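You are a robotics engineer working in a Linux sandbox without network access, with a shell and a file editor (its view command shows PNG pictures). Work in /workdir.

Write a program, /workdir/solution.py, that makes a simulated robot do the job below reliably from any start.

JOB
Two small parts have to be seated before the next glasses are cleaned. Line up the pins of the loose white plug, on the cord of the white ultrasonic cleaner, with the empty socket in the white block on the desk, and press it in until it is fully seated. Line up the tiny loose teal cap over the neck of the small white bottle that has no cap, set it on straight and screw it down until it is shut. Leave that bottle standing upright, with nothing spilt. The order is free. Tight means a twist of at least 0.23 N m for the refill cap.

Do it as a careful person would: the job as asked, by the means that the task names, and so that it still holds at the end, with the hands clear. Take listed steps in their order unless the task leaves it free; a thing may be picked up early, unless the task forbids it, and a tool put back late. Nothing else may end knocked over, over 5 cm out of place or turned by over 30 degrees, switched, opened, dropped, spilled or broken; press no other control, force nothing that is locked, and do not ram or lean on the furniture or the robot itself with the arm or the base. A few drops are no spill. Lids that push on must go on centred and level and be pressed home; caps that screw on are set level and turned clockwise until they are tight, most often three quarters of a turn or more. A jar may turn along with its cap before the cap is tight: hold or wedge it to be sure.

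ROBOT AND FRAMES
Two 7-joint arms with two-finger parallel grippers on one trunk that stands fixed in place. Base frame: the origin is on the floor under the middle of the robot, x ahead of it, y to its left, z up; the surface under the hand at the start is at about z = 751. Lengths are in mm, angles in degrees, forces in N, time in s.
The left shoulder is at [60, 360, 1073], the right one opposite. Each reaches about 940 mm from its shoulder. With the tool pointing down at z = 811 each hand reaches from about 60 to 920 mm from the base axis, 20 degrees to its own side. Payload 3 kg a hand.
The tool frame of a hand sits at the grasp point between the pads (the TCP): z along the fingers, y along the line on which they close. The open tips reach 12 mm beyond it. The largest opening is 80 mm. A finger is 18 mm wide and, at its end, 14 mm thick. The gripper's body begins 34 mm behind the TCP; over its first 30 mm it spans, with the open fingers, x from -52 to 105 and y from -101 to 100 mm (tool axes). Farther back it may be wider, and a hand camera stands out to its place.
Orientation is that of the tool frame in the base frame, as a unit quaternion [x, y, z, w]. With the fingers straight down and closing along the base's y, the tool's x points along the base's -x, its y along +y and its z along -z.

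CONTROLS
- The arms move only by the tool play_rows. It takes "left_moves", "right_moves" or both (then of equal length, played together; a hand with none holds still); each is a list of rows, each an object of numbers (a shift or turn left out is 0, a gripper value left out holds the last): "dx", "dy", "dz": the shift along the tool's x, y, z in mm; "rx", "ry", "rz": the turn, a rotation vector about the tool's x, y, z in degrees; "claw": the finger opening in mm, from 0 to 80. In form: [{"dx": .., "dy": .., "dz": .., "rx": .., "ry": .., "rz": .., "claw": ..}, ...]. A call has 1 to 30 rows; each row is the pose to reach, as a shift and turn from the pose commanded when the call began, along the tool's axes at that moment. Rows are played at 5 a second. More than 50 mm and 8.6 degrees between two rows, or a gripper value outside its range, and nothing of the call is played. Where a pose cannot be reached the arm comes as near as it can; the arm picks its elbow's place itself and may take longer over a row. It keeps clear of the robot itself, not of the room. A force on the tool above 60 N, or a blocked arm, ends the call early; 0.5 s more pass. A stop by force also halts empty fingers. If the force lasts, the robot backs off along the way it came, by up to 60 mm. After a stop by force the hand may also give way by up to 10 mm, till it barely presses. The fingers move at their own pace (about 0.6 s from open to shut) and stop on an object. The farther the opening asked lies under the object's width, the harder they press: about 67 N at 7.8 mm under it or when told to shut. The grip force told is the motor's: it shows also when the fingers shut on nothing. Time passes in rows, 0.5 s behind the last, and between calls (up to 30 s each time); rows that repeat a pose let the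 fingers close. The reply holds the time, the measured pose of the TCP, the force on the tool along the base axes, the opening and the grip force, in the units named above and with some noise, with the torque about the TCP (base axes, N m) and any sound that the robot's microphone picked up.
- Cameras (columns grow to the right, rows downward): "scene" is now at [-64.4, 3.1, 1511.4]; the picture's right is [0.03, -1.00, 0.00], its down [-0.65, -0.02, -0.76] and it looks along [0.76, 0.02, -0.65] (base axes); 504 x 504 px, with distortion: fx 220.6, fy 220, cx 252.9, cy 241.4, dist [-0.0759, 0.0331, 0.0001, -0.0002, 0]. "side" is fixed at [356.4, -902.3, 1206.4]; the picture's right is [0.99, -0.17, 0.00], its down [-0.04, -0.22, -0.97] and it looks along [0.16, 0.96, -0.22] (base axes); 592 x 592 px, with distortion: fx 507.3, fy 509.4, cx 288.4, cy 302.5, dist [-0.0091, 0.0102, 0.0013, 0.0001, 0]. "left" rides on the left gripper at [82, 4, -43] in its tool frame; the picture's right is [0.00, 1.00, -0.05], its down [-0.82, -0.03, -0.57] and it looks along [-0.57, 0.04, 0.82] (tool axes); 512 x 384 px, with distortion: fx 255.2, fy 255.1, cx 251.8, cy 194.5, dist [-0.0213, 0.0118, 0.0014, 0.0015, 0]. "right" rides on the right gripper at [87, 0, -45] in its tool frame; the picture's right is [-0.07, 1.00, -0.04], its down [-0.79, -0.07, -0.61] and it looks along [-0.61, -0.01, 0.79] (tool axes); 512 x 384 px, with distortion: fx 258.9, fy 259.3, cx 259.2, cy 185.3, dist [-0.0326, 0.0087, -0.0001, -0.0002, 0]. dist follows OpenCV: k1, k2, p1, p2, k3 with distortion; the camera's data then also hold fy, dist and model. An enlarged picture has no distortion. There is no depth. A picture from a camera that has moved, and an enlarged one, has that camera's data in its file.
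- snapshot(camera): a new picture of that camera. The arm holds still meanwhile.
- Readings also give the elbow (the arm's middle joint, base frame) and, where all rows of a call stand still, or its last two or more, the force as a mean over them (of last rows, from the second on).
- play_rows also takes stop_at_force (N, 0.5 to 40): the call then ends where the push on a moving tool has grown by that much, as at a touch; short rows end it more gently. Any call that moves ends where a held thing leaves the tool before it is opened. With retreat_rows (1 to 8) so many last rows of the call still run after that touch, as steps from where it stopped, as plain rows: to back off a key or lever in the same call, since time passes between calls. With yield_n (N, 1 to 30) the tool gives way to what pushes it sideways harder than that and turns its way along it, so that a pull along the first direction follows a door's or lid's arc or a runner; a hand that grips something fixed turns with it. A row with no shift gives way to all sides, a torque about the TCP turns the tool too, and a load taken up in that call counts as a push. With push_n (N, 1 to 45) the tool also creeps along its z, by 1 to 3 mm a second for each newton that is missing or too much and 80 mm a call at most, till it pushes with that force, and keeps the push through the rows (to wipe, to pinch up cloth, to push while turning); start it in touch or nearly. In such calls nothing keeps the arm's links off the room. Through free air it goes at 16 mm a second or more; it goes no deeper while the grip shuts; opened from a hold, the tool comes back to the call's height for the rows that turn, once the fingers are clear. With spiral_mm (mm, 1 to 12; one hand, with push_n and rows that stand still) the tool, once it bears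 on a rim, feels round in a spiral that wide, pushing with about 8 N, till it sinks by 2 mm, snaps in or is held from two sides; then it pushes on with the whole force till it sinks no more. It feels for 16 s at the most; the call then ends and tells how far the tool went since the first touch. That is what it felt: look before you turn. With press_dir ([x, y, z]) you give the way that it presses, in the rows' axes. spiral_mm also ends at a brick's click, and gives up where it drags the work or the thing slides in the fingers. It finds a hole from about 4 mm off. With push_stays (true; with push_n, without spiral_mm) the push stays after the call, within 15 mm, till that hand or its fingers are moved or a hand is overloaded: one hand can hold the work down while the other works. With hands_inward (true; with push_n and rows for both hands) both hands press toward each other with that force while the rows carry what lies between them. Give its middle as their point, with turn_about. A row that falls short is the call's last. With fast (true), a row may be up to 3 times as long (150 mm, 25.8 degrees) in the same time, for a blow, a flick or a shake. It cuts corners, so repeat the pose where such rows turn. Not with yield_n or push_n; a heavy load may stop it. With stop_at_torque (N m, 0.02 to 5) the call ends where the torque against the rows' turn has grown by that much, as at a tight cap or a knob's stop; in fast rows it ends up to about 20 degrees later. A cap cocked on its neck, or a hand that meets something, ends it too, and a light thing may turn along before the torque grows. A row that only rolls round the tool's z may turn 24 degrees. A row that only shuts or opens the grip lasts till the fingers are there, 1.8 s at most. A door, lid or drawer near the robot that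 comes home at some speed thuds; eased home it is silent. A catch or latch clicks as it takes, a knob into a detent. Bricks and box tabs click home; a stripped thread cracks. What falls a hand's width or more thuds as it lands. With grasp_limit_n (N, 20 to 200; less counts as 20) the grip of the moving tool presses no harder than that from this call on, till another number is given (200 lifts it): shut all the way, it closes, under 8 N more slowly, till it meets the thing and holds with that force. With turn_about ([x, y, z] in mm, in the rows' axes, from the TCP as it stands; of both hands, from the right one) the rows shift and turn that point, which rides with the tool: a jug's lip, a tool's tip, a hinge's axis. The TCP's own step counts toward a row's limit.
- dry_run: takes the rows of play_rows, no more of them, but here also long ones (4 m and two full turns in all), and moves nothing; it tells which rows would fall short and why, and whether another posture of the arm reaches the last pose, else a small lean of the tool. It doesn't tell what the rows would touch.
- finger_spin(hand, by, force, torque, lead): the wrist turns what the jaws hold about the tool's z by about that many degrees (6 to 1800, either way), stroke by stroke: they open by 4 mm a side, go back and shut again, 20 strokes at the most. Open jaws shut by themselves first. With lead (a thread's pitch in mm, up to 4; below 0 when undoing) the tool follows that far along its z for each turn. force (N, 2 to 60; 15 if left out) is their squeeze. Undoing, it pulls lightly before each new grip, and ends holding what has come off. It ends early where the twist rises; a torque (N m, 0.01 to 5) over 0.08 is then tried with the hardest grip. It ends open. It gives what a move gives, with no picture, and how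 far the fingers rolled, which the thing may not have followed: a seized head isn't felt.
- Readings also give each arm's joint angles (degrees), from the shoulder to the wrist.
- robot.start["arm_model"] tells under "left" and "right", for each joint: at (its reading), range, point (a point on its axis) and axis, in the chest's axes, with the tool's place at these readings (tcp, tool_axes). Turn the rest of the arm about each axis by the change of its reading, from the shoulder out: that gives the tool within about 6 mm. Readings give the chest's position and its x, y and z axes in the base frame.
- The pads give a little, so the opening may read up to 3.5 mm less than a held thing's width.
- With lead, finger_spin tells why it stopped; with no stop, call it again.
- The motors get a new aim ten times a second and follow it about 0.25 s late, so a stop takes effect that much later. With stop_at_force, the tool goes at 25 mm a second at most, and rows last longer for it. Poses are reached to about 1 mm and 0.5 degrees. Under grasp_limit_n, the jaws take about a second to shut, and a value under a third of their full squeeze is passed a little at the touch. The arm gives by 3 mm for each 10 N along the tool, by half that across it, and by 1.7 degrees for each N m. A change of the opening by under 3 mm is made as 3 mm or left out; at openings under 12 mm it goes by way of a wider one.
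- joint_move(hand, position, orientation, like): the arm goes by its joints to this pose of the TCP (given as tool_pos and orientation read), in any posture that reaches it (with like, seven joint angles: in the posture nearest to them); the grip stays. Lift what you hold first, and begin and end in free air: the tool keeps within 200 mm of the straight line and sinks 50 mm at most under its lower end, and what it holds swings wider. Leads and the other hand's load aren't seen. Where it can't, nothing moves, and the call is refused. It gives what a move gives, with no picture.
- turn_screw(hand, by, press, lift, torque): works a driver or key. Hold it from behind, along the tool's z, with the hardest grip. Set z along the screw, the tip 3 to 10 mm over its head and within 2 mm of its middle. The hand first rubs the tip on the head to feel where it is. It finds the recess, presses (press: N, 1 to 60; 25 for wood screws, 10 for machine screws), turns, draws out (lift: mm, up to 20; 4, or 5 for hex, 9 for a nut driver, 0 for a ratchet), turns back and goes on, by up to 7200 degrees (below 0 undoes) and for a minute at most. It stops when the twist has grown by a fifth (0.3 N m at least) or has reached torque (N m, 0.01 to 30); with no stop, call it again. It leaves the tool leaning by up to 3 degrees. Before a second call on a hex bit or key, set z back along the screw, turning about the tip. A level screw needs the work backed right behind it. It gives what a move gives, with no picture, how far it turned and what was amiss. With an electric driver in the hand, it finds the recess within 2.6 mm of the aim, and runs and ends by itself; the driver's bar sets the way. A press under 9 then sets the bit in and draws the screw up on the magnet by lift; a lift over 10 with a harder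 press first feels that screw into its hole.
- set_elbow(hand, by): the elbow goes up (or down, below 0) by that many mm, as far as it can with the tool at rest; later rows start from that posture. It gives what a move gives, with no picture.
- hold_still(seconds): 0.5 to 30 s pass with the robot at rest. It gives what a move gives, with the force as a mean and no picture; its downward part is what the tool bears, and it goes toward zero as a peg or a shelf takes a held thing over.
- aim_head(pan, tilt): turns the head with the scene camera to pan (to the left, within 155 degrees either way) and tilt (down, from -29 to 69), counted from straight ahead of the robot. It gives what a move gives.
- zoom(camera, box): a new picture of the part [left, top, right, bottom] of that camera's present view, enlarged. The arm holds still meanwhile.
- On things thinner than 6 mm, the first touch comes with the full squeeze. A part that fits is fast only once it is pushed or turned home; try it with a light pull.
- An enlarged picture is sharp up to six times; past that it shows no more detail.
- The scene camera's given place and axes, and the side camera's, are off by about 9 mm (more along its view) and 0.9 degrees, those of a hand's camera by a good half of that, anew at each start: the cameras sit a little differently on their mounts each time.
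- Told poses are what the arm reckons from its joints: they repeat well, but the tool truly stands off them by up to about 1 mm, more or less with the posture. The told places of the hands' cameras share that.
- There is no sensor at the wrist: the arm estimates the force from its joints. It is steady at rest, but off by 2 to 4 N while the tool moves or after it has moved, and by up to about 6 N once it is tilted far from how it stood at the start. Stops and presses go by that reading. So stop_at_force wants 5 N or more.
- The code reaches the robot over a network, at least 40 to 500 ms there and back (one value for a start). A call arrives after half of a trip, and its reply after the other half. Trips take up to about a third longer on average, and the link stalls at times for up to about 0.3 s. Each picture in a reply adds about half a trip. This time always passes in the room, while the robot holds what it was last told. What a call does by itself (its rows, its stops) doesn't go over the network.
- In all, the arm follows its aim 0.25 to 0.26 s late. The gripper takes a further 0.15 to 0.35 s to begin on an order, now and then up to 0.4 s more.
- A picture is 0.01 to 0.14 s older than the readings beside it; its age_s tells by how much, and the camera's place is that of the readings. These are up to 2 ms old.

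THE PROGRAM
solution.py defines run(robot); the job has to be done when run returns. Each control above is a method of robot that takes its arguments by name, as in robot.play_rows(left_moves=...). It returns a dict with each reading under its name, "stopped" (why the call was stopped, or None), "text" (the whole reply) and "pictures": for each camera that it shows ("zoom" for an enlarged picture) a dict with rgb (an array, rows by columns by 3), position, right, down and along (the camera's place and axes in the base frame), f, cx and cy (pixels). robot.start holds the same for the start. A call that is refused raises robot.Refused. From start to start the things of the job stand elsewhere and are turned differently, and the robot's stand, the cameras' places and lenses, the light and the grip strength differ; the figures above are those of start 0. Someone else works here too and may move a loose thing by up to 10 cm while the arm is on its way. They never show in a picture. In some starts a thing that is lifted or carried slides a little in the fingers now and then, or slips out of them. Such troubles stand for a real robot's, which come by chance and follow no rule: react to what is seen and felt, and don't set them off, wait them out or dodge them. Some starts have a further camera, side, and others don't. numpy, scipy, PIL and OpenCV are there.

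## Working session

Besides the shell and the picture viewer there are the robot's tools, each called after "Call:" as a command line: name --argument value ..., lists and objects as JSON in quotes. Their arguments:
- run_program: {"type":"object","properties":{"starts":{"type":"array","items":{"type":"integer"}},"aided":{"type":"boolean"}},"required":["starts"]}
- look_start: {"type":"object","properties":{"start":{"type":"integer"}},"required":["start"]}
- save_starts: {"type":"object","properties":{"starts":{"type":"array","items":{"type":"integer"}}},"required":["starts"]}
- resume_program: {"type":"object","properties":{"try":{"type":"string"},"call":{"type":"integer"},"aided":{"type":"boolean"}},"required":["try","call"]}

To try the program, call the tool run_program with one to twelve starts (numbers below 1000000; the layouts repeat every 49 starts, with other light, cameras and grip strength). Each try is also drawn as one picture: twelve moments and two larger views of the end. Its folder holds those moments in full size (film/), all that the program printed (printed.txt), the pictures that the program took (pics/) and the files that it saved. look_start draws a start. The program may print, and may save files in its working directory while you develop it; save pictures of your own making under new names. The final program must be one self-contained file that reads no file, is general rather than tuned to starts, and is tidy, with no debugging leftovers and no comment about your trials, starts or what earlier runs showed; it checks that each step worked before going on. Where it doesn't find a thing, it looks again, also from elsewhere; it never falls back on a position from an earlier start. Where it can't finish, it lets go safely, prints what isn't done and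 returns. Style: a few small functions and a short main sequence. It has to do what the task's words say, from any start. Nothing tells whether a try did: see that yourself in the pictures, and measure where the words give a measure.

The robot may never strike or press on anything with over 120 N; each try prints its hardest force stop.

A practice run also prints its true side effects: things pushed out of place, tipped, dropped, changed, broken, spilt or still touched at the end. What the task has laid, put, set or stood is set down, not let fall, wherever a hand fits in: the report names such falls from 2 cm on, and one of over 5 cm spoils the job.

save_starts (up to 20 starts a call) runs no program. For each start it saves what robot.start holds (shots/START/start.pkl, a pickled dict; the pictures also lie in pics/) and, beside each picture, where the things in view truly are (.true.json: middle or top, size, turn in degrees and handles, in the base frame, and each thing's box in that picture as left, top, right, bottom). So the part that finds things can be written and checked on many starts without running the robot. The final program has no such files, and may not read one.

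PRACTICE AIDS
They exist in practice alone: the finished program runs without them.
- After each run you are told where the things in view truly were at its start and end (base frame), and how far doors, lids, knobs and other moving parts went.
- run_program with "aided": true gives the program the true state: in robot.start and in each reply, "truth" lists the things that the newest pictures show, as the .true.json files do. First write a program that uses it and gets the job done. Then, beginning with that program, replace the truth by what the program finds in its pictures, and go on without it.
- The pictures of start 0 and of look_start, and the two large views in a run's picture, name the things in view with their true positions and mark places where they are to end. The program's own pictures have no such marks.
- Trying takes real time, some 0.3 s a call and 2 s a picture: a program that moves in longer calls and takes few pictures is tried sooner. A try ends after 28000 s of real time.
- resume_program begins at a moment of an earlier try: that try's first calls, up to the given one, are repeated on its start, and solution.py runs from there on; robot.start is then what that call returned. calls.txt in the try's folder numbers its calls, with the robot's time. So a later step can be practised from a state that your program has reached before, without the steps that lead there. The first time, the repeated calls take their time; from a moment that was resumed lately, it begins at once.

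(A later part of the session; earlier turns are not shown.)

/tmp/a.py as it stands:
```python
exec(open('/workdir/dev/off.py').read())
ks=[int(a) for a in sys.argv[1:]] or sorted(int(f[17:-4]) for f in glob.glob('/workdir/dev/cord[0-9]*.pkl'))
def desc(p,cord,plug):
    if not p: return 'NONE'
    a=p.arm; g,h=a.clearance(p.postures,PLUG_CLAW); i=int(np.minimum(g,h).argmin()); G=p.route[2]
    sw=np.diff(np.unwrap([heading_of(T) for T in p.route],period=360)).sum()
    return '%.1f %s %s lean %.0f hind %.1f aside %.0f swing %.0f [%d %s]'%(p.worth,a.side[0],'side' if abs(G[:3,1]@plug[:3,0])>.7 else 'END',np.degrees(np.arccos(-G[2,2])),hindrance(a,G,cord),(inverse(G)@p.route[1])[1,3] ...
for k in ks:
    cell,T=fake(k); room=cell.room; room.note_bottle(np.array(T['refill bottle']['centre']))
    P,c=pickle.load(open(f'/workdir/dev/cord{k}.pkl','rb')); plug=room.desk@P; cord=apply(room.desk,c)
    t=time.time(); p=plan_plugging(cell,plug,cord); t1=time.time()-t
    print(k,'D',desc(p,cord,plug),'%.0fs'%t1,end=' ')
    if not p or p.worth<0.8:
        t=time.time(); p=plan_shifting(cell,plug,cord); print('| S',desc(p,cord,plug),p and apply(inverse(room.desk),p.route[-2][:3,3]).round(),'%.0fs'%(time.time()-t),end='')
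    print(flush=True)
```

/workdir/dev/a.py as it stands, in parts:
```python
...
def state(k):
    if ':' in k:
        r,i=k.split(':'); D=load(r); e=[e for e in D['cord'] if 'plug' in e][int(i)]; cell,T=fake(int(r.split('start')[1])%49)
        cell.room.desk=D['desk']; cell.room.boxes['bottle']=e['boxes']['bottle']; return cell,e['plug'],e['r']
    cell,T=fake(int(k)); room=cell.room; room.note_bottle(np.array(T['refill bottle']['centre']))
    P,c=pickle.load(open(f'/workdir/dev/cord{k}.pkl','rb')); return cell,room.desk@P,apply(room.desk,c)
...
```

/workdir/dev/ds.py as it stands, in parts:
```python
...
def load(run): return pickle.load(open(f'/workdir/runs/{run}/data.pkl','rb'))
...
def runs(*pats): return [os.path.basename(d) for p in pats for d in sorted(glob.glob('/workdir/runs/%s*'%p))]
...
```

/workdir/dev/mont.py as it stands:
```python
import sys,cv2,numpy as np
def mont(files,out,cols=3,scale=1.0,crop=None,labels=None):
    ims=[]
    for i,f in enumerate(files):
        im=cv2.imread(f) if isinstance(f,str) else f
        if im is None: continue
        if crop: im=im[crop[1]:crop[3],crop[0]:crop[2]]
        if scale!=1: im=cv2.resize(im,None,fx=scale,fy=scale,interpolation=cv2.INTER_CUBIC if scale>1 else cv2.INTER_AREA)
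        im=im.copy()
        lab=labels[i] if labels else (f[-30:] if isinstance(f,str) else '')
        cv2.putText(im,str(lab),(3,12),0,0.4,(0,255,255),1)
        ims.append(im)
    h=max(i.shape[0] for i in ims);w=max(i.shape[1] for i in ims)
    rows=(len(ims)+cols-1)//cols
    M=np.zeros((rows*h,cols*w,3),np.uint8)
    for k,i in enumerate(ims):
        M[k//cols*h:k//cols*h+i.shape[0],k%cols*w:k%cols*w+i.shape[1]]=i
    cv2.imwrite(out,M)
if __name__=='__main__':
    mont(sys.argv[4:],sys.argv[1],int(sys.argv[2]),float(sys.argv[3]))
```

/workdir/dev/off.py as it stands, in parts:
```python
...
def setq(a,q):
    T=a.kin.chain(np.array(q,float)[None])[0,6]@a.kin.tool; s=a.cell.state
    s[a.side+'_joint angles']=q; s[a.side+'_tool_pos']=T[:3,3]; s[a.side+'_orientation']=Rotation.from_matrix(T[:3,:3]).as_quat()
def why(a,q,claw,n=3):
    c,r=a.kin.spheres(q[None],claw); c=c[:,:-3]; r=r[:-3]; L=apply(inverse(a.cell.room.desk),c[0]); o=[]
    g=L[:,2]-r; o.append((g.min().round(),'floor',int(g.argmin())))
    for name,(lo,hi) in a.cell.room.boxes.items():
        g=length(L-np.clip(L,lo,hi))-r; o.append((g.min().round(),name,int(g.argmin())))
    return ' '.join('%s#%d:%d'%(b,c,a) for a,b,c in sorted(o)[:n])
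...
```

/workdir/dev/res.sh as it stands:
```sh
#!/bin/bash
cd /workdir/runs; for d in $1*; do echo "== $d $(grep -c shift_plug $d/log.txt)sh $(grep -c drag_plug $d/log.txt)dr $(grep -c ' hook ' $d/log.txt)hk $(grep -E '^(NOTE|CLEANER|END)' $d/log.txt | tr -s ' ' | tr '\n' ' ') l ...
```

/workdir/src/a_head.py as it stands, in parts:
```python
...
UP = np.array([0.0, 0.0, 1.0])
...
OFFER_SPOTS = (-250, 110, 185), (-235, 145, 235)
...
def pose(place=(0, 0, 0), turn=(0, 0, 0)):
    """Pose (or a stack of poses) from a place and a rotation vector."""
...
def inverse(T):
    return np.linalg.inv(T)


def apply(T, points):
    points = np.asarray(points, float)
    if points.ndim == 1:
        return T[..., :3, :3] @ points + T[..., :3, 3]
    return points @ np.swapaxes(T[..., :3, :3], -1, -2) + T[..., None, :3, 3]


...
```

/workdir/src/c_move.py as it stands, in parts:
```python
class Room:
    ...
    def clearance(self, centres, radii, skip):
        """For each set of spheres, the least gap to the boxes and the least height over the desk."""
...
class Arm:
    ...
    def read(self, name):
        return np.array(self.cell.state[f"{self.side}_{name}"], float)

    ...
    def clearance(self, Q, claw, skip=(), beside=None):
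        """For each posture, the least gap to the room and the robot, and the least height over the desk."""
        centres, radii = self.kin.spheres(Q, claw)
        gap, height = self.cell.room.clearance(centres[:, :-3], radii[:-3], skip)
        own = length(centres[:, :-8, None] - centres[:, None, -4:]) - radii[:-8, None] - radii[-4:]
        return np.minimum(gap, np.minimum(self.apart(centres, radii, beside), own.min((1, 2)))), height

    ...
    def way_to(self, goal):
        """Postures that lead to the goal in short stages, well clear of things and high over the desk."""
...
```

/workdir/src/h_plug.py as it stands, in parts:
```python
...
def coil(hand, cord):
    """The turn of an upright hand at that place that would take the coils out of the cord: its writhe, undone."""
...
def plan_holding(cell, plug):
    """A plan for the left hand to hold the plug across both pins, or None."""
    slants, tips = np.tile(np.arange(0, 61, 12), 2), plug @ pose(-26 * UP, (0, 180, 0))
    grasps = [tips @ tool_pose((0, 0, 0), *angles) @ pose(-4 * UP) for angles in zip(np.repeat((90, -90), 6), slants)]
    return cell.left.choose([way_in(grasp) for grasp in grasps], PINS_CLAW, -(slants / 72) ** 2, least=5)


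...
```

Call:
run_program --starts '[459,473,485,442,449,464,489,461,463,468]' --aided true

```text
start 459: the program ran to its end; ended at 401 s after 244 calls; force stops 0; side effects: none; picture: runs/088_start459/film.png
truly, at the start (base frame, mm): ultrasonic cleaner plug middle [631.0, 20.0, 764.0], turned -33.0 degrees; socket middle [796.0, -62.0, 822.0], turned -87.0 degrees; refill bottle middle [342.0, 104.0, 794.0], turned -75.0 degrees; keyboard middle [779.0, 270.0, 1032.0], turned -81.0 degrees; cleaner start button middle [529.0, 258.0, 826.0], slid to -0.0 (shut 0.0, open 2.0); cleaner lid middle [587.0, 322.0, 836.0], turned to -0.0 degrees (shut 0.0, open 98.0); ultrasonic cleaner middle [576.0, 321.0, 785.0], turned -87.0 degrees; refill cap middle [419.0, 27.0, 750.0], turned -114.0 degrees
truly, at the end (base frame, mm): ultrasonic cleaner plug middle [781.0, -62.0, 822.0], turned -88.0 degrees; socket middle [796.0, -62.0, 822.0], turned -87.0 degrees; refill bottle middle [342.0, 104.0, 794.0], turned -75.0 degrees; refill cap middle [507.0, 623.0, 843.0], turned -91.0 degrees; cleaner lid middle [587.0, 322.0, 836.0], turned to -0.0 degrees (shut 0.0, open 98.0); empty refill bottle middle [507.0, 623.0, 796.0], turned -91.0 degrees
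truly, parts that move: cleaner start button slides from 0 (shut) to 2 (open) mm: -0 at the start, -0 to -0 on the way, -0 at the end; cleaner lid turns from 0 (shut) to 98 (open) degrees: -0 at the start, -0 to -0 on the way, -0 at the end; reading glasses left temple turns from 84 (shut) to 0 (open) degrees: 0 at the start, 0 to 0 on the way, 0 at the end; desk lamp switch slides from 0 (shut) to 2 (open) mm: -0 at the start, -0 to -0 on the way, -0 at the end; reading glasses right temple turns from 88 (shut) to 0 (open) degrees: 0 at the start, 0 to 0 on the way, 0 at the end; computer power button slides from 0 (shut) to 2 (open) mm: -0 at the start, -0 to -0 on the way, -0 at the end; top pedestal drawer slides from 0 (shut) to 455 (open) mm: 0 at the start, 0 to 0 on the way, 0 at the end

start 473: the program ran to its end; ended at 616 s after 364 calls; force stops 0; side effects: none; picture: runs/088_start473/film.png
truly, at the start (base frame, mm): ultrasonic cleaner plug middle [704.0, -14.0, 774.0], turned -155.0 degrees; socket middle [951.0, -277.0, 837.0], turned -96.0 degrees; refill bottle middle [553.0, 68.0, 809.0], turned -103.0 degrees; cleaner lid middle [803.0, 134.0, 850.0], turned to -0.0 degrees (shut 0.0, open 98.0); cleaner start button middle [736.0, 80.0, 841.0], slid to -0.0 (shut 0.0, open 2.0); refill cap middle [777.0, 437.0, 858.0], turned -81.0 degrees; ultrasonic cleaner middle [792.0, 135.0, 799.0], turned -96.0 degrees; keyboard middle [979.0, 37.0, 1046.0], turned -91.0 degrees; refill cap middle [590.0, -137.0, 764.0], turned -72.0 degrees; empty refill bottle middle [777.0, 437.0, 810.0], turned -81.0 degrees; ultrasonic cleaner cord middle [764.0, -30.0, 824.0]; lens brush middle [850.0, 306.0, 764.0], turned -40.0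 degrees
truly, at the end (base frame, mm): ultrasonic cleaner plug middle [937.0, -276.0, 837.0], turned -96.0 degrees; socket middle [951.0, -277.0, 837.0], turned -96.0 degrees; refill bottle middle [553.0, 68.0, 809.0], turned -103.0 degrees; measuring jug middle [619.0, 561.0, 829.0], turned -139.0 degrees
truly, parts that move: cleaner lid turns from 0 (shut) to 98 (open) degrees: -0 at the start, -0 to -0 on the way, -0 at the end; cleaner start button slides from 0 (shut) to 2 (open) mm: -0 at the start, -0 to -0 on the way, -0 at the end; reading glasses left temple turns from 84 (shut) to 0 (open) degrees: 0 at the start, 0 to 0 on the way, 0 at the end; desk lamp switch slides from 0 (shut) to 2 (open) mm: -0 at the start, -0 to -0 on the way, -0 at the end; reading glasses right temple turns from 88 (shut) to 0 (open) degrees: 0 at the start, 0 to 0 on the way, 0 at the end; computer power button slides from 0 (shut) to 2 (open) mm: -0 at the start, -0 to -0 on the way, -0 at the end; monitor screen turns from 0 (shut) to 15 (open) degrees: -0 at the start, -0 to -0 on the way, -0 at the end; top pedestal drawer slides from 0 (shut) to 455 (open) mm: 0 at the start, 0 to 0 on the way, 0 at the end
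plug_in, try 1: the fingers missed what they should take

start 485: the program ran to its end; ended at 575 s after 322 calls; force stops 0; side effects: none; picture: runs/088_start485/film.png
truly, at the start (base frame, mm): ultrasonic cleaner plug middle [767.0, 27.0, 777.0], turned -173.0 degrees; socket middle [785.0, -112.0, 835.0], turned -92.0 degrees; refill bottle middle [436.0, 122.0, 807.0], turned -174.0 degrees; cleaner lid middle [613.0, 289.0, 848.0], turned to -0.0 degrees (shut 0.0, open 98.0); keyboard middle [808.0, 238.0, 1044.0], turned -92.0 degrees; cleaner start button middle [549.0, 232.0, 839.0], slid to -0.0 (shut 0.0, open 2.0); ultrasonic cleaner middle [602.0, 290.0, 797.0], turned -92.0 degrees; refill cap middle [569.0, 594.0, 856.0], turned -37.0 degrees; ultrasonic cleaner cord middle [673.0, 84.0, 814.0]; empty refill bottle middle [569.0, 594.0, 808.0], turned -37.0 degrees; refill cap middle [398.0, 18.0, 762.0], turned -70.0 degrees; lens brush middle [692.0, 528.0, 762.0], turned -55.0 degrees; reading glasses middle [747.0, 186.0, 777.0], turned -84.0 degrees; computer mouse middle [970.0, 67.0, 1051.0], turned -148.0 degrees
truly, at the end (base frame, mm): ultrasonic cleaner plug middle [771.0, -111.0, 835.0], turned -92.0 degrees; socket middle [785.0, -112.0, 835.0], turned -92.0 degrees; refill bottle middle [436.0, 122.0, 807.0], turned -174.0 degrees; refill cap middle [569.0, 594.0, 856.0], turned -37.0 degrees; measuring jug middle [410.0, 682.0, 827.0], turned -92.0 degrees; empty refill bottle middle [569.0, 594.0, 808.0], turned -37.0 degrees
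truly, parts that move: cleaner lid turns from 0 (shut) to 98 (open) degrees: -0 at the start, -0 to -0 on the way, -0 at the end; cleaner start button slides from 0 (shut) to 2 (open) mm: -0 at the start, -0 to -0 on the way, -0 at the end; reading glasses left temple turns from 84 (shut) to 0 (open) degrees: 0 at the start, 0 to 0 on the way, 0 at the end; reading glasses right temple turns from 88 (shut) to 0 (open) degrees: 0 at the start, 0 to 0 on the way, 0 at the end; desk lamp switch slides from 0 (shut) to 2 (open) mm: -0 at the start, -0 to -0 on the way, -0 at the end; top pedestal drawer slides from 0 (shut) to 455 (open) mm: 0 at the start, 0 to 0 on the way, 0 at the end; computer power button slides from 0 (shut) to 2 (open) mm: -0 at the start, -0 to -0 on the way, -0 at the end
plug_in, try 1: the plug is no longer where it was seen

start 442: the program ran to its end; ended at 348 s after 226 calls; force stops 0; side effects: none; picture: runs/088_start442/film.png
truly, at the start (base frame, mm): ultrasonic cleaner plug middle [863.0, -32.0, 765.0], turned 83.0 degrees; socket middle [861.0, -241.0, 824.0], turned -88.0 degrees; refill bottle middle [355.0, 170.0, 796.0], turned 70.0 degrees; keyboard middle [891.0, 73.0, 1033.0], turned -102.0 degrees; cleaner lid middle [662.0, 148.0, 838.0], turned to -0.0 degrees (shut 0.0, open 98.0); cleaner start button middle [603.0, 86.0, 828.0], slid to -0.0 (shut 0.0, open 2.0); monitor screen middle [947.0, 479.0, 1252.0], turned to -0.0 degrees (shut 0.0, open 15.0); ultrasonic cleaner middle [651.0, 148.0, 787.0], turned -88.0 degrees; refill cap middle [577.0, 440.0, 845.0], turned -120.0 degrees; monitor middle [985.0, 481.0, 1113.0], turned -88.0 degrees
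truly, at the end (base frame, mm): ultrasonic cleaner plug middle [847.0, -241.0, 824.0], turned -90.0 degrees; socket middle [861.0, -241.0, 824.0], turned -88.0 degrees; refill bottle middle [355.0, 170.0, 796.0], turned 70.0 degrees; measuring jug middle [434.0, 526.0, 817.0], turned -88.0 degrees; refill cap middle [577.0, 440.0, 845.0], turned -120.0 degrees; empty refill bottle middle [577.0, 440.0, 798.0], turned -120.0 degrees
truly, parts that move: cleaner lid turns from 0 (shut) to 98 (open) degrees: -0 at the start, -0 to -0 on the way, -0 at the end; cleaner start button slides from 0 (shut) to 2 (open) mm: -0 at the start, -0 to -0 on the way, -0 at the end; monitor screen turns from 0 (shut) to 15 (open) degrees: -0 at the start, -0 to -0 on the way, -0 at the end; reading glasses left temple turns from 84 (shut) to 0 (open) degrees: 0 at the start, 0 to 0 on the way, 0 at the end; desk lamp switch slides from 0 (shut) to 2 (open) mm: -0 at the start, -0 to -0 on the way, -0 at the end; reading glasses right temple turns from 88 (shut) to 0 (open) degrees: 0 at the start, 0 to 0 on the way, 0 at the end; top pedestal drawer slides from 0 (shut) to 455 (open) mm: 0 at the start, 0 to 0 on the way, 0 at the end; computer power button slides from 0 (shut) to 2 (open) mm: -0 at the start, -0 to -0 on the way, -0 at the end

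start 449: the program ran to its end; ended at 487 s after 325 calls; force stops 0; side effects: none; picture: runs/088_start449/film.png
truly, at the start (base frame, mm): ultrasonic cleaner plug middle [875.0, 89.0, 772.0], turned 45.0 degrees; socket middle [922.0, -52.0, 832.0], turned -83.0 degrees; refill bottle middle [575.0, 62.0, 804.0], turned -82.0 degrees; cleaner start button middle [636.0, 251.0, 836.0], slid to -0.0 (shut 0.0, open 2.0); cleaner lid middle [690.0, 318.0, 845.0], turned to -0.0 degrees (shut 0.0, open 98.0); ultrasonic cleaner middle [679.0, 316.0, 794.0], turned -83.0 degrees; keyboard middle [876.0, 270.0, 1042.0], turned -81.0 degrees; refill cap middle [578.0, 603.0, 852.0], turned -123.0 degrees; lens brush middle [664.0, 480.0, 760.0], turned 34.0 degrees; refill cap middle [528.0, 9.0, 759.0], turned -68.0 degrees; reading glasses middle [839.0, 236.0, 774.0], turned -75.0 degrees; empty refill bottle middle [578.0, 603.0, 805.0], turned -123.0 degrees
truly, at the end (base frame, mm): ultrasonic cleaner plug middle [908.0, -54.0, 832.0], turned -85.0 degrees; socket middle [922.0, -52.0, 832.0], turned -83.0 degrees; refill bottle middle [575.0, 62.0, 804.0], turned -82.0 degrees; refill cap middle [578.0, 603.0, 852.0], turned -123.0 degrees; measuring jug middle [429.0, 674.0, 824.0], turned -83.0 degrees
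truly, parts that move: cleaner start button slides from 0 (shut) to 2 (open) mm: -0 at the start, -0 to -0 on the way, -0 at the end; cleaner lid turns from 0 (shut) to 98 (open) degrees: -0 at the start, -0 to -0 on the way, -0 at the end; reading glasses left temple turns from 84 (shut) to 0 (open) degrees: 0 at the start, 0 to 0 on the way, 0 at the end; reading glasses right temple turns from 88 (shut) to 0 (open) degrees: 0 at the start, 0 to 0 on the way, 0 at the end; computer power button slides from 0 (shut) to 2 (open) mm: -0 at the start, -0 to -0 on the way, -0 at the end; top pedestal drawer slides from 0 (shut) to 455 (open) mm: 0 at the start, 0 to 0 on the way, 0 at the end; desk lamp switch slides from 0 (shut) to 2 (open) mm: -0 at the start, -0 to -0 on the way, -0 at the end

start 464: the program ran to its end; ended at 377 s after 248 calls; force stops 0; side effects: none; picture: runs/088_start464/film.png
truly, at the start (base frame, mm): ultrasonic cleaner plug middle [866.0, 54.0, 760.0], turned -35.0 degrees; socket middle [952.0, -49.0, 819.0], turned -85.0 degrees; refill bottle middle [497.0, 328.0, 791.0], turned -36.0 degrees; cleaner start button middle [678.0, 265.0, 823.0], slid to -0.0 (shut 0.0, open 2.0); cleaner lid middle [734.0, 330.0, 832.0], turned to -0.0 degrees (shut 0.0, open 98.0); ultrasonic cleaner middle [723.0, 329.0, 781.0], turned -85.0 degrees; refill cap middle [564.0, 40.0, 746.0], turned -80.0 degrees; keyboard middle [927.0, 296.0, 1027.0], turned -86.0 degrees; refill cap middle [653.0, 616.0, 840.0], turned -48.0 degrees
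truly, at the end (base frame, mm): ultrasonic cleaner plug middle [938.0, -50.0, 819.0], turned -85.0 degrees; socket middle [952.0, -49.0, 819.0], turned -85.0 degrees; refill bottle middle [497.0, 328.0, 791.0], turned -36.0 degrees
truly, parts that move: cleaner start button slides from 0 (shut) to 2 (open) mm: -0 at the start, -0 to -0 on the way, -0 at the end; cleaner lid turns from 0 (shut) to 98 (open) degrees: -0 at the start, -0 to -0 on the way, -0 at the end; reading glasses left temple turns from 84 (shut) to 0 (open) degrees: 0 at the start, 0 to 0 on the way, 0 at the end; reading glasses right temple turns from 88 (shut) to 0 (open) degrees: 0 at the start, 0 to 0 on the way, 0 at the end; computer power button slides from 0 (shut) to 2 (open) mm: -0 at the start, -0 to -0 on the way, -0 at the end; top pedestal drawer slides from 0 (shut) to 455 (open) mm: 0 at the start, 0 to 0 on the way, 0 at the end; desk lamp switch slides from 0 (shut) to 2 (open) mm: -0 at the start, -0 to -0 on the way, -0 at the end

start 489: the program ran to its end; ended at 297 s after 169 calls; force stops 0; side effects: none; picture: runs/088_start489/film.png
truly, at the start (base frame, mm): ultrasonic cleaner plug middle [703.0, 66.0, 771.0], turned 84.0 degrees; socket middle [958.0, -91.0, 828.0], turned -86.0 degrees; refill bottle middle [603.0, 181.0, 800.0], turned -45.0 degrees; cleaner start button middle [685.0, 223.0, 832.0], slid to -0.0 (shut 0.0, open 2.0); cleaner lid middle [741.0, 288.0, 841.0], turned to -0.0 degrees (shut 0.0, open 98.0); refill cap middle [642.0, 577.0, 849.0], turned -44.0 degrees; ultrasonic cleaner middle [730.0, 287.0, 790.0], turned -86.0 degrees; empty refill bottle middle [642.0, 577.0, 801.0], turned -44.0 degrees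; lens brush middle [736.0, 452.0, 756.0], turned 28.0 degrees; measuring jug middle [496.0, 656.0, 820.0], turned -86.0 degrees; refill cap middle [560.0, 3.0, 755.0], turned -104.0 degrees; keyboard middle [925.0, 232.0, 1037.0], turned -84.0 degrees
truly, at the end (base frame, mm): ultrasonic cleaner plug middle [944.0, -92.0, 828.0], turned -86.0 degrees; socket middle [958.0, -91.0, 828.0], turned -86.0 degrees; refill bottle middle [603.0, 181.0, 800.0], turned -45.0 degrees; measuring jug middle [496.0, 656.0, 820.0], turned -86.0 degrees; refill cap middle [642.0, 577.0, 849.0], turned -44.0 degrees
truly, parts that move: cleaner start button slides from 0 (shut) to 2 (open) mm: -0 at the start, -0 to -0 on the way, -0 at the end; cleaner lid turns from 0 (shut) to 98 (open) degrees: -0 at the start, -0 to -0 on the way, -0 at the end; reading glasses left temple turns from 84 (shut) to 0 (open) degrees: 0 at the start, 0 to 0 on the way, 0 at the end; desk lamp switch slides from 0 (shut) to 2 (open) mm: -0 at the start, -0 to -0 on the way, -0 at the end; reading glasses right temple turns from 88 (shut) to 0 (open) degrees: 0 at the start, 0 to 0 on the way, 0 at the end; computer power button slides from 0 (shut) to 2 (open) mm: -0 at the start, -0 to -0 on the way, -0 at the end; top pedestal drawer slides from 0 (shut) to 455 (open) mm: 0 at the start, 0 to 0 on the way, 0 at the end

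start 461: the program ran to its end; ended at 313 s after 168 calls; force stops 0; side effects: none; picture: runs/088_start461/film.png
truly, at the start (base frame, mm): ultrasonic cleaner plug middle [672.0, -84.0, 771.0], turned 160.0 degrees; socket middle [900.0, -235.0, 828.0], turned -94.0 degrees; refill bottle middle [485.0, 1.0, 800.0], turned -146.0 degrees; keyboard middle [927.0, 90.0, 1038.0], turned -87.0 degrees; cleaner lid middle [740.0, 171.0, 842.0], turned to -0.0 degrees (shut 0.0, open 98.0); cleaner start button middle [675.0, 115.0, 832.0], slid to -0.0 (shut 0.0, open 2.0); ultrasonic cleaner middle [729.0, 172.0, 791.0], turned -94.0 degrees; refill cap middle [690.0, 467.0, 849.0], turned -142.0 degrees; ultrasonic cleaner cord middle [737.0, -44.0, 786.0]
truly, at the end (base frame, mm): ultrasonic cleaner plug middle [886.0, -234.0, 828.0], turned -95.0 degrees; socket middle [900.0, -235.0, 828.0], turned -94.0 degrees; refill bottle middle [485.0, 1.0, 800.0], turned -146.0 degrees; measuring jug middle [550.0, 570.0, 821.0], turned -94.0 degrees
truly, parts that move: cleaner lid turns from 0 (shut) to 98 (open) degrees: -0 at the start, -0 to -0 on the way, -0 at the end; cleaner start button slides from 0 (shut) to 2 (open) mm: -0 at the start, -0 to -0 on the way, -0 at the end; reading glasses left temple turns from 84 (shut) to 0 (open) degrees: 0 at the start, 0 to 0 on the way, 0 at the end; desk lamp switch slides from 0 (shut) to 2 (open) mm: -0 at the start, -0 to -0 on the way, -0 at the end; reading glasses right temple turns from 88 (shut) to 0 (open) degrees: 0 at the start, 0 to 0 on the way, 0 at the end; top pedestal drawer slides from 0 (shut) to 455 (open) mm: 0 at the start, 0 to 0 on the way, 0 at the end

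start 463: the program ran to its end; ended at 540 s after 331 calls; force stops 0; side effects: none; picture: runs/088_start463/film.png
truly, at the start (base frame, mm): ultrasonic cleaner plug middle [604.0, 28.0, 775.0], turned 158.0 degrees; socket middle [775.0, -187.0, 834.0], turned -95.0 degrees; refill bottle middle [328.0, 119.0, 806.0], turned -169.0 degrees; cleaner start button middle [558.0, 169.0, 838.0], slid to -0.0 (shut 0.0, open 2.0); cleaner lid middle [625.0, 223.0, 847.0], turned to -0.0 degrees (shut 0.0, open 98.0); keyboard middle [817.0, 144.0, 1042.0], turned -96.0 degrees; ultrasonic cleaner middle [614.0, 224.0, 796.0], turned -95.0 degrees; computer mouse middle [948.0, -60.0, 1048.0], turned -104.0 degrees; refill cap middle [394.0, -47.0, 761.0], turned -119.0 degrees; ultrasonic cleaner cord middle [664.0, 57.0, 784.0]
truly, at the end (base frame, mm): ultrasonic cleaner plug middle [762.0, -186.0, 834.0], turned -95.0 degrees; socket middle [775.0, -187.0, 834.0], turned -95.0 degrees; refill bottle middle [328.0, 119.0, 806.0], turned -169.0 degrees; refill cap middle [572.0, 523.0, 855.0], turned -88.0 degrees; measuring jug middle [482.0, 679.0, 826.0], turned -44.0 degrees; empty refill bottle middle [572.0, 523.0, 807.0], turned -88.0 degrees
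truly, parts that move: cleaner start button slides from 0 (shut) to 2 (open) mm: -0 at the start, -0 to -0 on the way, -0 at the end; cleaner lid turns from 0 (shut) to 98 (open) degrees: -0 at the start, -0 to -0 on the way, -0 at the end; reading glasses left temple turns from 84 (shut) to 0 (open) degrees: 0 at the start, 0 to 0 on the way, 0 at the end; desk lamp switch slides from 0 (shut) to 2 (open) mm: -0 at the start, -0 to -0 on the way, -0 at the end; reading glasses right temple turns from 88 (shut) to 0 (open) degrees: 0 at the start, 0 to 0 on the way, 0 at the end; top pedestal drawer slides from 0 (shut) to 455 (open) mm: 0 at the start, 0 to 0 on the way, 0 at the end; middle pedestal drawer slides from 0 (shut) to 455 (open) mm: 0 at the start, 0 to 0 on the way, 0 at the end; computer power button slides from 0 (shut) to 2 (open) mm: -0 at the start, -0 to -0 on the way, -0 at the end
plug_in, try 1: what the hand carried slipped out or got caught
plug_in, try 2: the arm has no clear way

start 468: the program ran to its end; ended at 257 s after 173 calls; force stops 0; side effects: none; picture: runs/088_start468/film.png
truly, at the start (base frame, mm): ultrasonic cleaner plug middle [609.0, 58.0, 778.0], turned 126.0 degrees; socket middle [830.0, -150.0, 836.0], turned -90.0 degrees; refill bottle middle [475.0, 198.0, 807.0], turned 124.0 degrees; cleaner start button middle [584.0, 186.0, 839.0], slid to -0.0 (shut 0.0, open 2.0); cleaner lid middle [646.0, 246.0, 849.0], turned to -0.0 degrees (shut 0.0, open 98.0); ultrasonic cleaner middle [635.0, 246.0, 798.0], turned -90.0 degrees; keyboard middle [825.0, 175.0, 1044.0], turned -88.0 degrees; refill cap middle [596.0, 541.0, 856.0], turned -127.0 degrees; ultrasonic cleaner cord middle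 [675.0, 55.0, 797.0]; refill cap middle [441.0, -39.0, 763.0], turned -96.0 degrees; empty refill bottle middle [596.0, 541.0, 809.0], turned -127.0 degrees
truly, at the end (base frame, mm): ultrasonic cleaner plug middle [816.0, -150.0, 835.0], turned -90.0 degrees; socket middle [830.0, -150.0, 836.0], turned -90.0 degrees; refill bottle middle [475.0, 198.0, 807.0], turned 124.0 degrees; refill cap middle [596.0, 541.0, 856.0], turned -127.0 degrees; empty refill bottle middle [596.0, 541.0, 809.0], turned -127.0 degrees
truly, parts that move: cleaner start button slides from 0 (shut) to 2 (open) mm: -0 at the start, -0 to -0 on the way, -0 at the end; cleaner lid turns from 0 (shut) to 98 (open) degrees: -0 at the start, -0 to -0 on the way, -0 at the end; reading glasses left temple turns from 84 (shut) to 0 (open) degrees: 0 at the start, 0 to 0 on the way, 0 at the end; desk lamp switch slides from 0 (shut) to 2 (open) mm: -0 at the start, -0 to -0 on the way, -0 at the end; reading glasses right temple turns from 88 (shut) to 0 (open) degrees: 0 at the start, 0 to 0 on the way, 0 at the end; computer power button slides from 0 (shut) to 2 (open) mm: -0 at the start, -0 to -0 on the way, -0 at the end; top pedestal drawer slides from 0 (shut) to 455 (open) mm: 0 at the start, 0 to 0 on the way, 0 at the end
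```

```bash
cd /workdir; cp -r src src_bak_088; dev/res.sh 088 | grep ==; python dev/s3.py 088 | grep -v cleaner
```

```text
== 088_start442 0sh 1dr 0hk CLEANER moved [-9. -4. 0.] END 344.8  leant: thud:0
== 088_start449 2sh 0dr 0hk CLEANER moved [0. 0. 0.] END 484.2  leant: thud:0
== 088_start459 0sh 0dr 0hk CLEANER moved [0. 0. 0.] END 397.2  leant: thud:0
== 088_start461 0sh 0dr 0hk CLEANER moved [0. 0. 0.] END 308.0  leant: thud:0
== 088_start463 0sh 0dr 0hk CLEANER moved [-56. -73. 0.] END 536.5  leant: thud:0
== 088_start464 1sh 0dr 0hk CLEANER moved [0. 0. 0.] END 373.9  leant: thud:0
== 088_start468 0sh 0dr 0hk CLEANER moved [0. 0. 0.] END 254.3  leant: thud:0
== 088_start473 2sh 0dr 0hk CLEANER moved [0. 0. 0.] END 612.5  leant: thud:0
== 088_start485 1sh 1dr 0hk CLEANER moved [0. 0. 0.] END 570.3  leant: thud:0
== 088_start489 0sh 0dr 0hk CLEANER moved [0. 0. 0.] END 292.8  leant: thud:0
088_start442:
  #91 z0.87 fit 0.85 d(0.47r) drag
  #147 z0.87 fit 0.94 pl(2.42r){side l20 r-0 h0.0 a0 w-114} c0.96 c0.94 h0.96 touch14.9 spiral12.2 in12.2 insert touch15.1 *snap* press
088_start449:
  #94 z0.89 fit 0.86 sh(-0.26l){side l42 r-22 h0.0 a0 w-47} c0.95 c0.97 shift
  #169 z0.88 fit 0.85 h(-4.73h){sideH l18 r-4 h0.0 a0 w74} sh(2.45l){side l42 r-0 h0.0 a-0 w-10} c0.95 c0.93 shift
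  #245 z0.88 fit 0.92 pl(0.45r){side l22 r-12 h0.0 a0 w-116} c0.92 c0.91 h0.89 touch14.2 spiral13.0 in13.0 insert touch14.7 *snap* press
088_start459:
  #93 z0.95 fit 0.95 h(-0.66h){END l30 r-24 h0.0 a-0 w96} c0.87 c0.89 a0.91 a0.96 a0.93 c0.96 c0.98 h0.96 touch20.8 spiral14.8 in14.8 insert touch14.7 *snap* press
088_start461:
  #86 z0.96 fit 0.96 pl(0.41r){side l49 r11 h0.0 a0 w-242} c0.96 c0.96 h0.96 touch13.4 in8.6 insert touch13.1 *snap* press
088_start463:
  #94 z0.91 fit 0.87 pl(1.70r){side l25 r-0 h0.0 a0 w-253} c0.88 c0.91 !what the hand carried sl g55.7
  #171 z0.92 fit 0.85 h(0.31h){side l28 r-15 h0.0 a0 w258} c0.9 c0.93 !the arm has no clear way g56.1
  #254 z0.88 fit 0.89 pl(-0.46r){sideH l3 r-1 h0.0 a0 w-50} c0.94 c0.92 h0.96 touch12.0 in8.2 insert touch13.3 *snap* press
088_start464:
  #93 z0.91 fit 0.90 sh(0.80l){END l34 r-24 h0.0 a0 w-34} c0.95 c0.89 shift
  #168 z0.91 fit 0.92 pl(1.70r){side l4 r-0 h0.0 a0 w-17} c0.88 c0.86 h0.95 touch15.7 spiral9.3 in9.3 insert touch13.5 *snap* press
088_start468:
  #90 z0.99 fit 0.95 pl(1.30r){side l51 r-0 h0.0 a0 w-216} c0.97 c0.97 h0.95 touch13.7 spiral6.5 in6.5 insert touch12.9 *snap* press
088_start473:
  #88 z0.71 fit 0.94 h(-7.67h){sideH l55 r18 h3.0 a0 w114} sh(-4.10r){side l55 r18 h3.0 a0 w20} c0.89 c0.9 !the fingers missed what  g58.0
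  #159 z0.73 fit 0.96 pl(-6.00r){sideH l63 r46 h0.0 a-0 w115} h(-2.02h){ENDH l31 r48 h0.0 a0 w-114} sh(-2.71r){END l45 r72 h0.0 a0 w2} c0.97 c0.9 shift
  #230 z0.67 fit 0.94 h(-1.51h){ENDH l28 r36 h0.0 a0 w-147} c0.94 c0.97 a0.83 a0.84 a0.89 c0.97 c0.96 h0.97 touch16.5 *snap* spiral-0.2 in-0.2 insert touch13.0 press
088_start485:
  #102 z0.96 fit 0.92 h(-10.24h){END l48 r48 h7.5 a4 w-110} sh(-3.80r){END l37 r36 h3.1 a0 w-58} c0.93 c0.41 !the plug is no longer wh g51.8
  #175 z0.7 fit 0.88 d(1.29r) drag
  #239 z0.88 fit 0.95 pl(0.95r){side l30 r19 h0.0 a0 w133} c0.91 c0.9 h0.97 touch5.7 in4.4 insert touch13.2 *snap* press
088_start489:
  #90 z1. fit 0.96 pl(0.60r){side l34 r-8 h0.0 a0 w-182} c0.98 c0.96 h0.93 touch18.8 spiral10.6 in10.6 insert touch12.7 *snap* press
```

View /tmp/m.png

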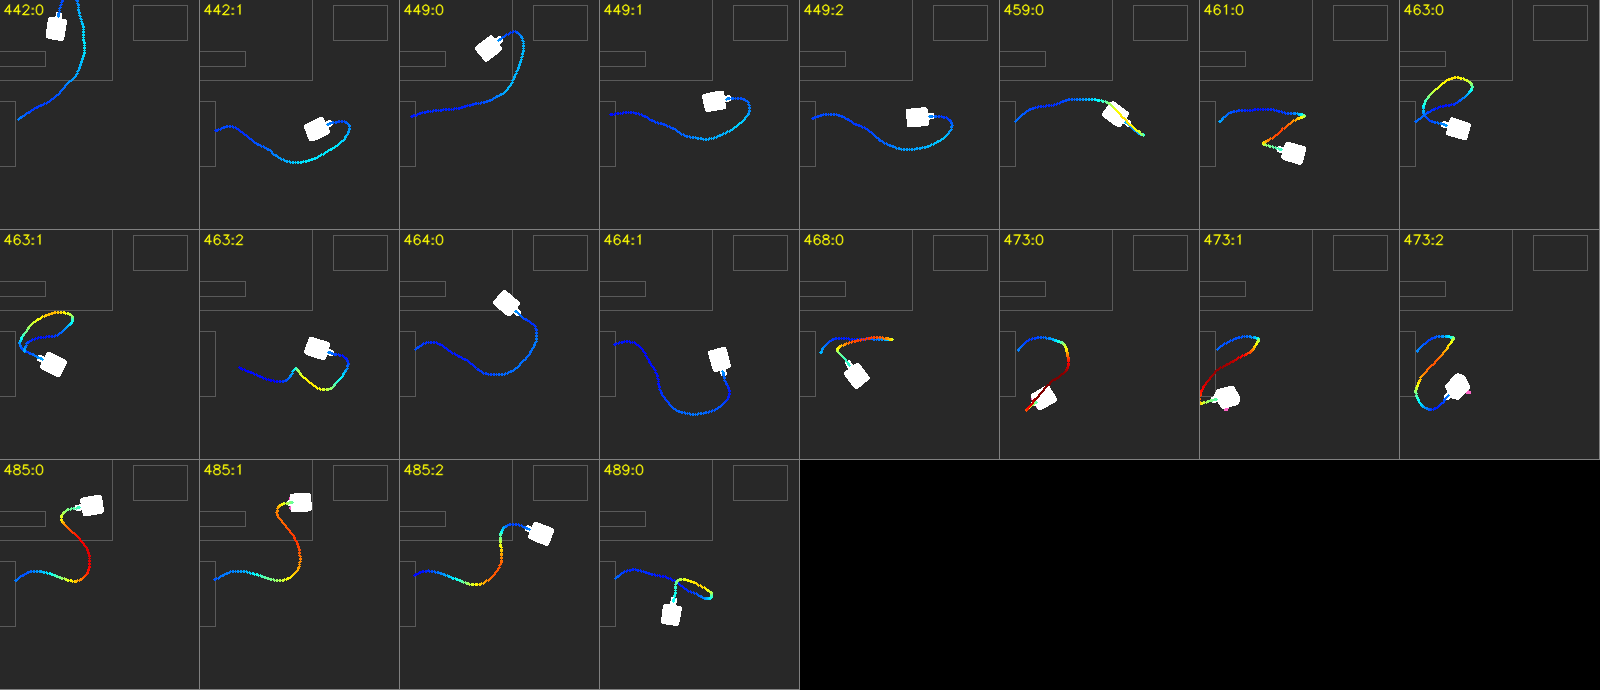

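```bash
cd /workdir && cat > /tmp/c.py <<'E'
import sys
__name__='x'
exec(open('/workdir/dev/a.py').read())
for i in (0,1):
    cell,plug,cord=state('088_start463:%d'%i); c=apply(inverse(cell.room.desk),cord)
    print([round(coil(apply(plug,(b,0,0)),cord)) for b in (-20,0,20)]); print(c[::6].round().astype(int).T); print(c[-12:].round().astype(int).T)
E
python /tmp/c.py; awk '/#19[0-9] |#20[0-9] /' runs/088_start463/long.txt | cut -c1-170 | grep -v zoom; grep -h plan_handing runs/088_start463/log.txt
```

```text
[-288, -258, -228]
[[-171 -166 -161 -150 -136 -121 -109  -97  -85  -76  -77  -84  -95 -106 -116 -127 -131 -136 -144 -156]
 [ 227  243  260  272  273  268  259  246  232  215  196  181  176  182  194  208  226  245  262  277]
 [  20   15    9   15   29   41   52   61   66   68   64   55   41   27   16    8    4    4    9   14]]
[[-144 -146 -148 -150 -152 -154 -156 -157 -159 -161 -162 -163]
 [ 262  265  267  270  272  275  277  280  282  285  287  288]
 [   9   10   11   12   13   14   14   14   14   14   14   14]]
[505, 535, 566]
[[-178 -171 -164 -152 -140 -129 -116 -103  -94  -87  -85  -88  -95 -106 -117 -129 -134 -135 -141 -152]
 [ 236  250  267  279  279  272  262  250  234  217  199  183  174  178  189  203  220  240  258  269]
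 [  22   15    9   13   28   42   52   61   68   74   70   59   45   30   19   11    5    4    6   16]]
[[-141 -143 -144 -146 -148 -150 -152 -155 -157 -160 -162 -164]
 [ 258  260  263  265  266  268  269  269  270  270  271  271]
 [   6    7    9   10   12   14   16   18   19   21   22   23]]
   #190 play_ r 320.7 [593.6, 24.8, 817.6] F [-0.6, -1.7, 0.1] Tz 0.01 0.22 gap 51.7 0.1 [ 71.  46. -41. 108.  83.  44.  75.] {'stop_at_force': 12} 
   #191 play_ r 321.7 [593.6, 24.9, 817.7] F [-1.3, -0.8, 0.1] Tz 0.02 -0.09 gap 51.7 0.1 [ 71.  46. -41. 108.  83.  45.  75.]  
   #192 play_ r 323.0 [593.7, 24.8, 817.7] F [-1.4, -1.1, 1.4] Tz 0.02 0.09 gap 51.7 0.0 [ 71.  46. -41. 108.  83.  44.  74.]  
   #194 play_ r 325.5 [594.6, 38.4, 789.1] F [-0.9, -2.0, 1.0] Tz 0.02 0.22 gap 51.7 0.1 [ 70.  50. -38. 104.  85.  43.  74.] {'stop_at_force': 12} 
   #195 play_ r 326.4 [595.7, 38.1, 789.1] F [-1.8, -1.2, 0.6] Tz 0.02 0.1 gap 51.7 0.1 [ 69.  50. -38. 104.  86.  43.  74.]  
   #196 play_ r 327.6 [594.6, 38.3, 789.5] F [-1.5, -0.8, 1.2] Tz 0.02 0.09 gap 51.7 0.1 [ 69.  49. -38. 104.  86.  43.  74.]  
   #197 play_ r 328.9 [595.7, 38.1, 789.6] F [-2.5, -1.2, 1.6] Tz 0.02 -0.01 gap 51.7 0.0 [ 69.  50. -38. 104.  84.  43.  75.]  
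   #198 play_ r 330.1 [594.8, 38.7, 789.2] F [-1.6, -0.9, 1.5] Tz -0.02 0.09 gap 51.7 0.1 [ 69.  49. -38. 104.  85.  43.  74.]  
   #199 play_ r 332.0 [594.9, 38.6, 789.1] F [-1.8, -1.2, 1.4] Tz -0.01 0.09 gap 36.1 46.2 [ 69.  49. -38. 104.  86.  43.  74.]  
   #200 play_ r 332.8 [594.9, 38.6, 789.1] F [-1.8, -1.1, 1.4] Tz -0.02 0.08 gap 36.1 45.7 [ 69.  49. -38. 104.  86.  43.  74.]  
   #201 play_ r 334.1 [595.4, 40.4, 808.9] F [-0.4, -0.5, -1.5] Tz 0.0 -0.03 gap 36.1 46.1 [ 71.  48. -40. 105.  84.  44.  75.]  
   #202 play_ r 335.8 [595.7, 39.6, 838.5] F [-0.3, -1.0, -2.4] Tz 0.0 -0.11 gap 36.1 45.9 [ 81.  56. -54.  96.  52.  57. 106.]  
   #203 play_ r 339.2 [576.1, 8.2, 837.7] F [-0.7, 0.9, -0.6] Tz -0.03 0.06 gap 36.1 46.0 [ 74.  43. -42. 106.  39.  46.  17.]  
   #204 play_ r 342.5 [555.8, -23.4, 837.3] F [0.4, 1.2, -0.4] Tz -0.03 0.1 gap 36.1 45.8 [ 60.  32. -26. 115.  23.  38. -69.]  
   #205 play_ r 345.7 [536.8, -54.5, 838.0] F [0.5, 3.0, -0.4] Tz -0.02 -0.14 gap 36.1 45.9 [  42.   24.   -9.  124.    7.   32. -154.]  
   #206 play_ r 348.4 [501.1, -45.4, 961.6] F [0.0, 1.1, -4.6] Tz -0.07 -0.07 gap 36.1 45.8 [  60.    5.  -22.  133.  -18.   36. -108.]  
   #207 play_ l 350.9 [399.8, 480.5, 1199.7] F [1.1, -0.1, 3.2] Tz -0.12 0.05 gap 37.8 0.1 [ -6. -37. -10. 134.  -6.  82. -14.]  
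   #208 play_ l 353.9 [399.8, 480.4, 1199.7] F [1.1, -0.3, 3.3] Tz -0.11 0.06 gap 55.9 0.0 [ -6. -37. -10. 134.  -6.  82. -14.]  
   #209 play_ l 356.2 [400.2, 480.0, 1299.8] F [-1.1, -1.3, 0.3] Tz -0.1 0.04 gap 55.9 0.1 [ -6. -33.  -9. 116.  -5.  96. -14.]  
#177 plan_handing Plan(0.31 h) [503.  -45.6 955. ] z[ 0.54 -0.2   0.82] h-110 {side l28 r-15 h0.0 a0 w258} hold 1.4 (64s)
```

```bash
cd /workdir && cat > /tmp/c.py <<'E'
import sys
__name__='x'
exec(open('/workdir/dev/a.py').read())
cell,plug,cord=state('088_start463:1')
for spot in OFFER_SPOTS[:1]:
    offer = cell.room.desk @ pose(spot, (-195 - 90) * UP) @ pose(turn=(35, 0, 0)) @ pose((0, 30, 0), (0, 0, 0)); print(offer[:3,3])
hs=[]
for v in (0,0.15,0.15,0.15):
    cell.variety=v; hs.append(plan_holding(cell,offer))
setq(cell.right,np.array([60,5,-22,133,-18,36,-108.])); cell.state['left_finger_gap']=38; cell.variety=0
for h in hs+[plan_holding(cell,offer)]:
    if not h: print(None); continue
    print(h.worth,h.postures.round(),cell.left.clearance(h.postures,38),why(cell.left,h.postures[0],38))
    for _ in range(2):
        try: print(len(cell.left.way_to(h.postures[0])))
        except Failed as e: print(e)
E
python /tmp/c.py; cat > /tmp/c2.py <<'E'
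exec(open('/workdir/dev/ds.py').read())
o=[]
for r in runs('07','08'):
    try: D=load(r)
    except Exception: continue
    for i,e in enumerate(D.get('cord',[])):
        if 'plug' in e: o.append((round(coil(e['plug'][:3,3],e['r'])),r[:3]+':%d:%d'%(int(r[9:])%49,i)))
o.sort(); print(len(o),o[:14],o[-22:])
E
python /tmp/c2.py
```

```text
[503.03 -45.56 955.  ]
1.3411471520788305 [[  85.    6.  -23.  155. -135.   69. -192.]
 [  81.   14.  -26.  145. -141.   63. -189.]
 [  79.   18.  -27.  139. -143.   60. -188.]] (array([ 52.47,   6.1 , -12.15]), array([71.68, 65.76, 62.97])) floor#22:72 bottle#17:83 cleaner#10:177
the arm has no clear way
the arm has no clear way
1.3938736625927837 [[  85.    6.  -23.  155. -135.   69. -192.]
 [  81.   14.  -26.  145. -141.   63. -189.]
 [  79.   18.  -27.  139. -143.   60. -188.]] (array([ 52.47,   6.1 , -12.15]), array([71.68, 65.76, 62.97])) floor#22:72 bottle#17:83 cleaner#10:177
the arm has no clear way
the arm has no clear way
1.394453058434819 [[  85.    6.  -23.  155. -135.   69. -192.]
 [  81.   14.  -26.  145. -141.   63. -189.]
 [  79.   18.  -27.  139. -143.   60. -188.]] (array([ 52.47,   6.1 , -12.15]), array([71.68, 65.76, 62.97])) floor#22:72 bottle#17:83 cleaner#10:177
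the arm has no clear way
the arm has no clear way
1.6351858995463255 [[  85.    6.  -23.  155. -135.   69. -192.]
 [  81.   14.  -26.  145. -141.   63. -189.]
 [  79.   18.  -27.  139. -143.   60. -188.]] (array([ 52.47,   6.1 , -12.15]), array([71.68, 65.76, 62.97])) floor#22:72 bottle#17:83 cleaner#10:177
7
the arm has no clear way
0.29334080885290204 [[  89.   19.  -22.  153. -132.   86. -182.]
 [  84.   22.  -26.  145. -139.   80. -182.]
 [  82.   25.  -27.  140. -141.   76. -182.]] (array([17.8 , 30.36,  6.7 ]), array([37.77, 46.06, 49.96])) floor#22:38 bottle#26:41 cleaner#10:163
6
6
349 [(-423, '070:15:0'), (-346, '070:15:1'), (-332, '070:4:0'), (-329, '088:22:2'), (-287, '081:34:0'), (-287, '081:39:0'), (-275, '075:26:0'), (-264, '086:39:0'), (-261, '086:0:1'), (-260, '075:31:0'), (-258, '088:22:0'), (-253, '070:1:0'), (-253, '081:34:1'), (-251, '070:0:1')] [(317, '085:36:0'), (318, '081:36:0'), (318, '085:25:1'), (323, '085:28:0'), (327, '070:13:2'), (339, '070:13:0'), (350, '081:13:0'), (354, '070:13:1'), (358, '075:13:0'), (361, '085:13:0'), (382, '085:43:0'), (397, '085:18:0'), (398, '086:18:0'), (406, '071:13:0'), (408, '071:43:0'), (413, '088:18:0'), (423, '071:18:0'), (448, '086:37:2'), (457, '086:37:1'), (481, '071:37:0'), (535, '088:22:1'), (540, '086:37:0')]
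```

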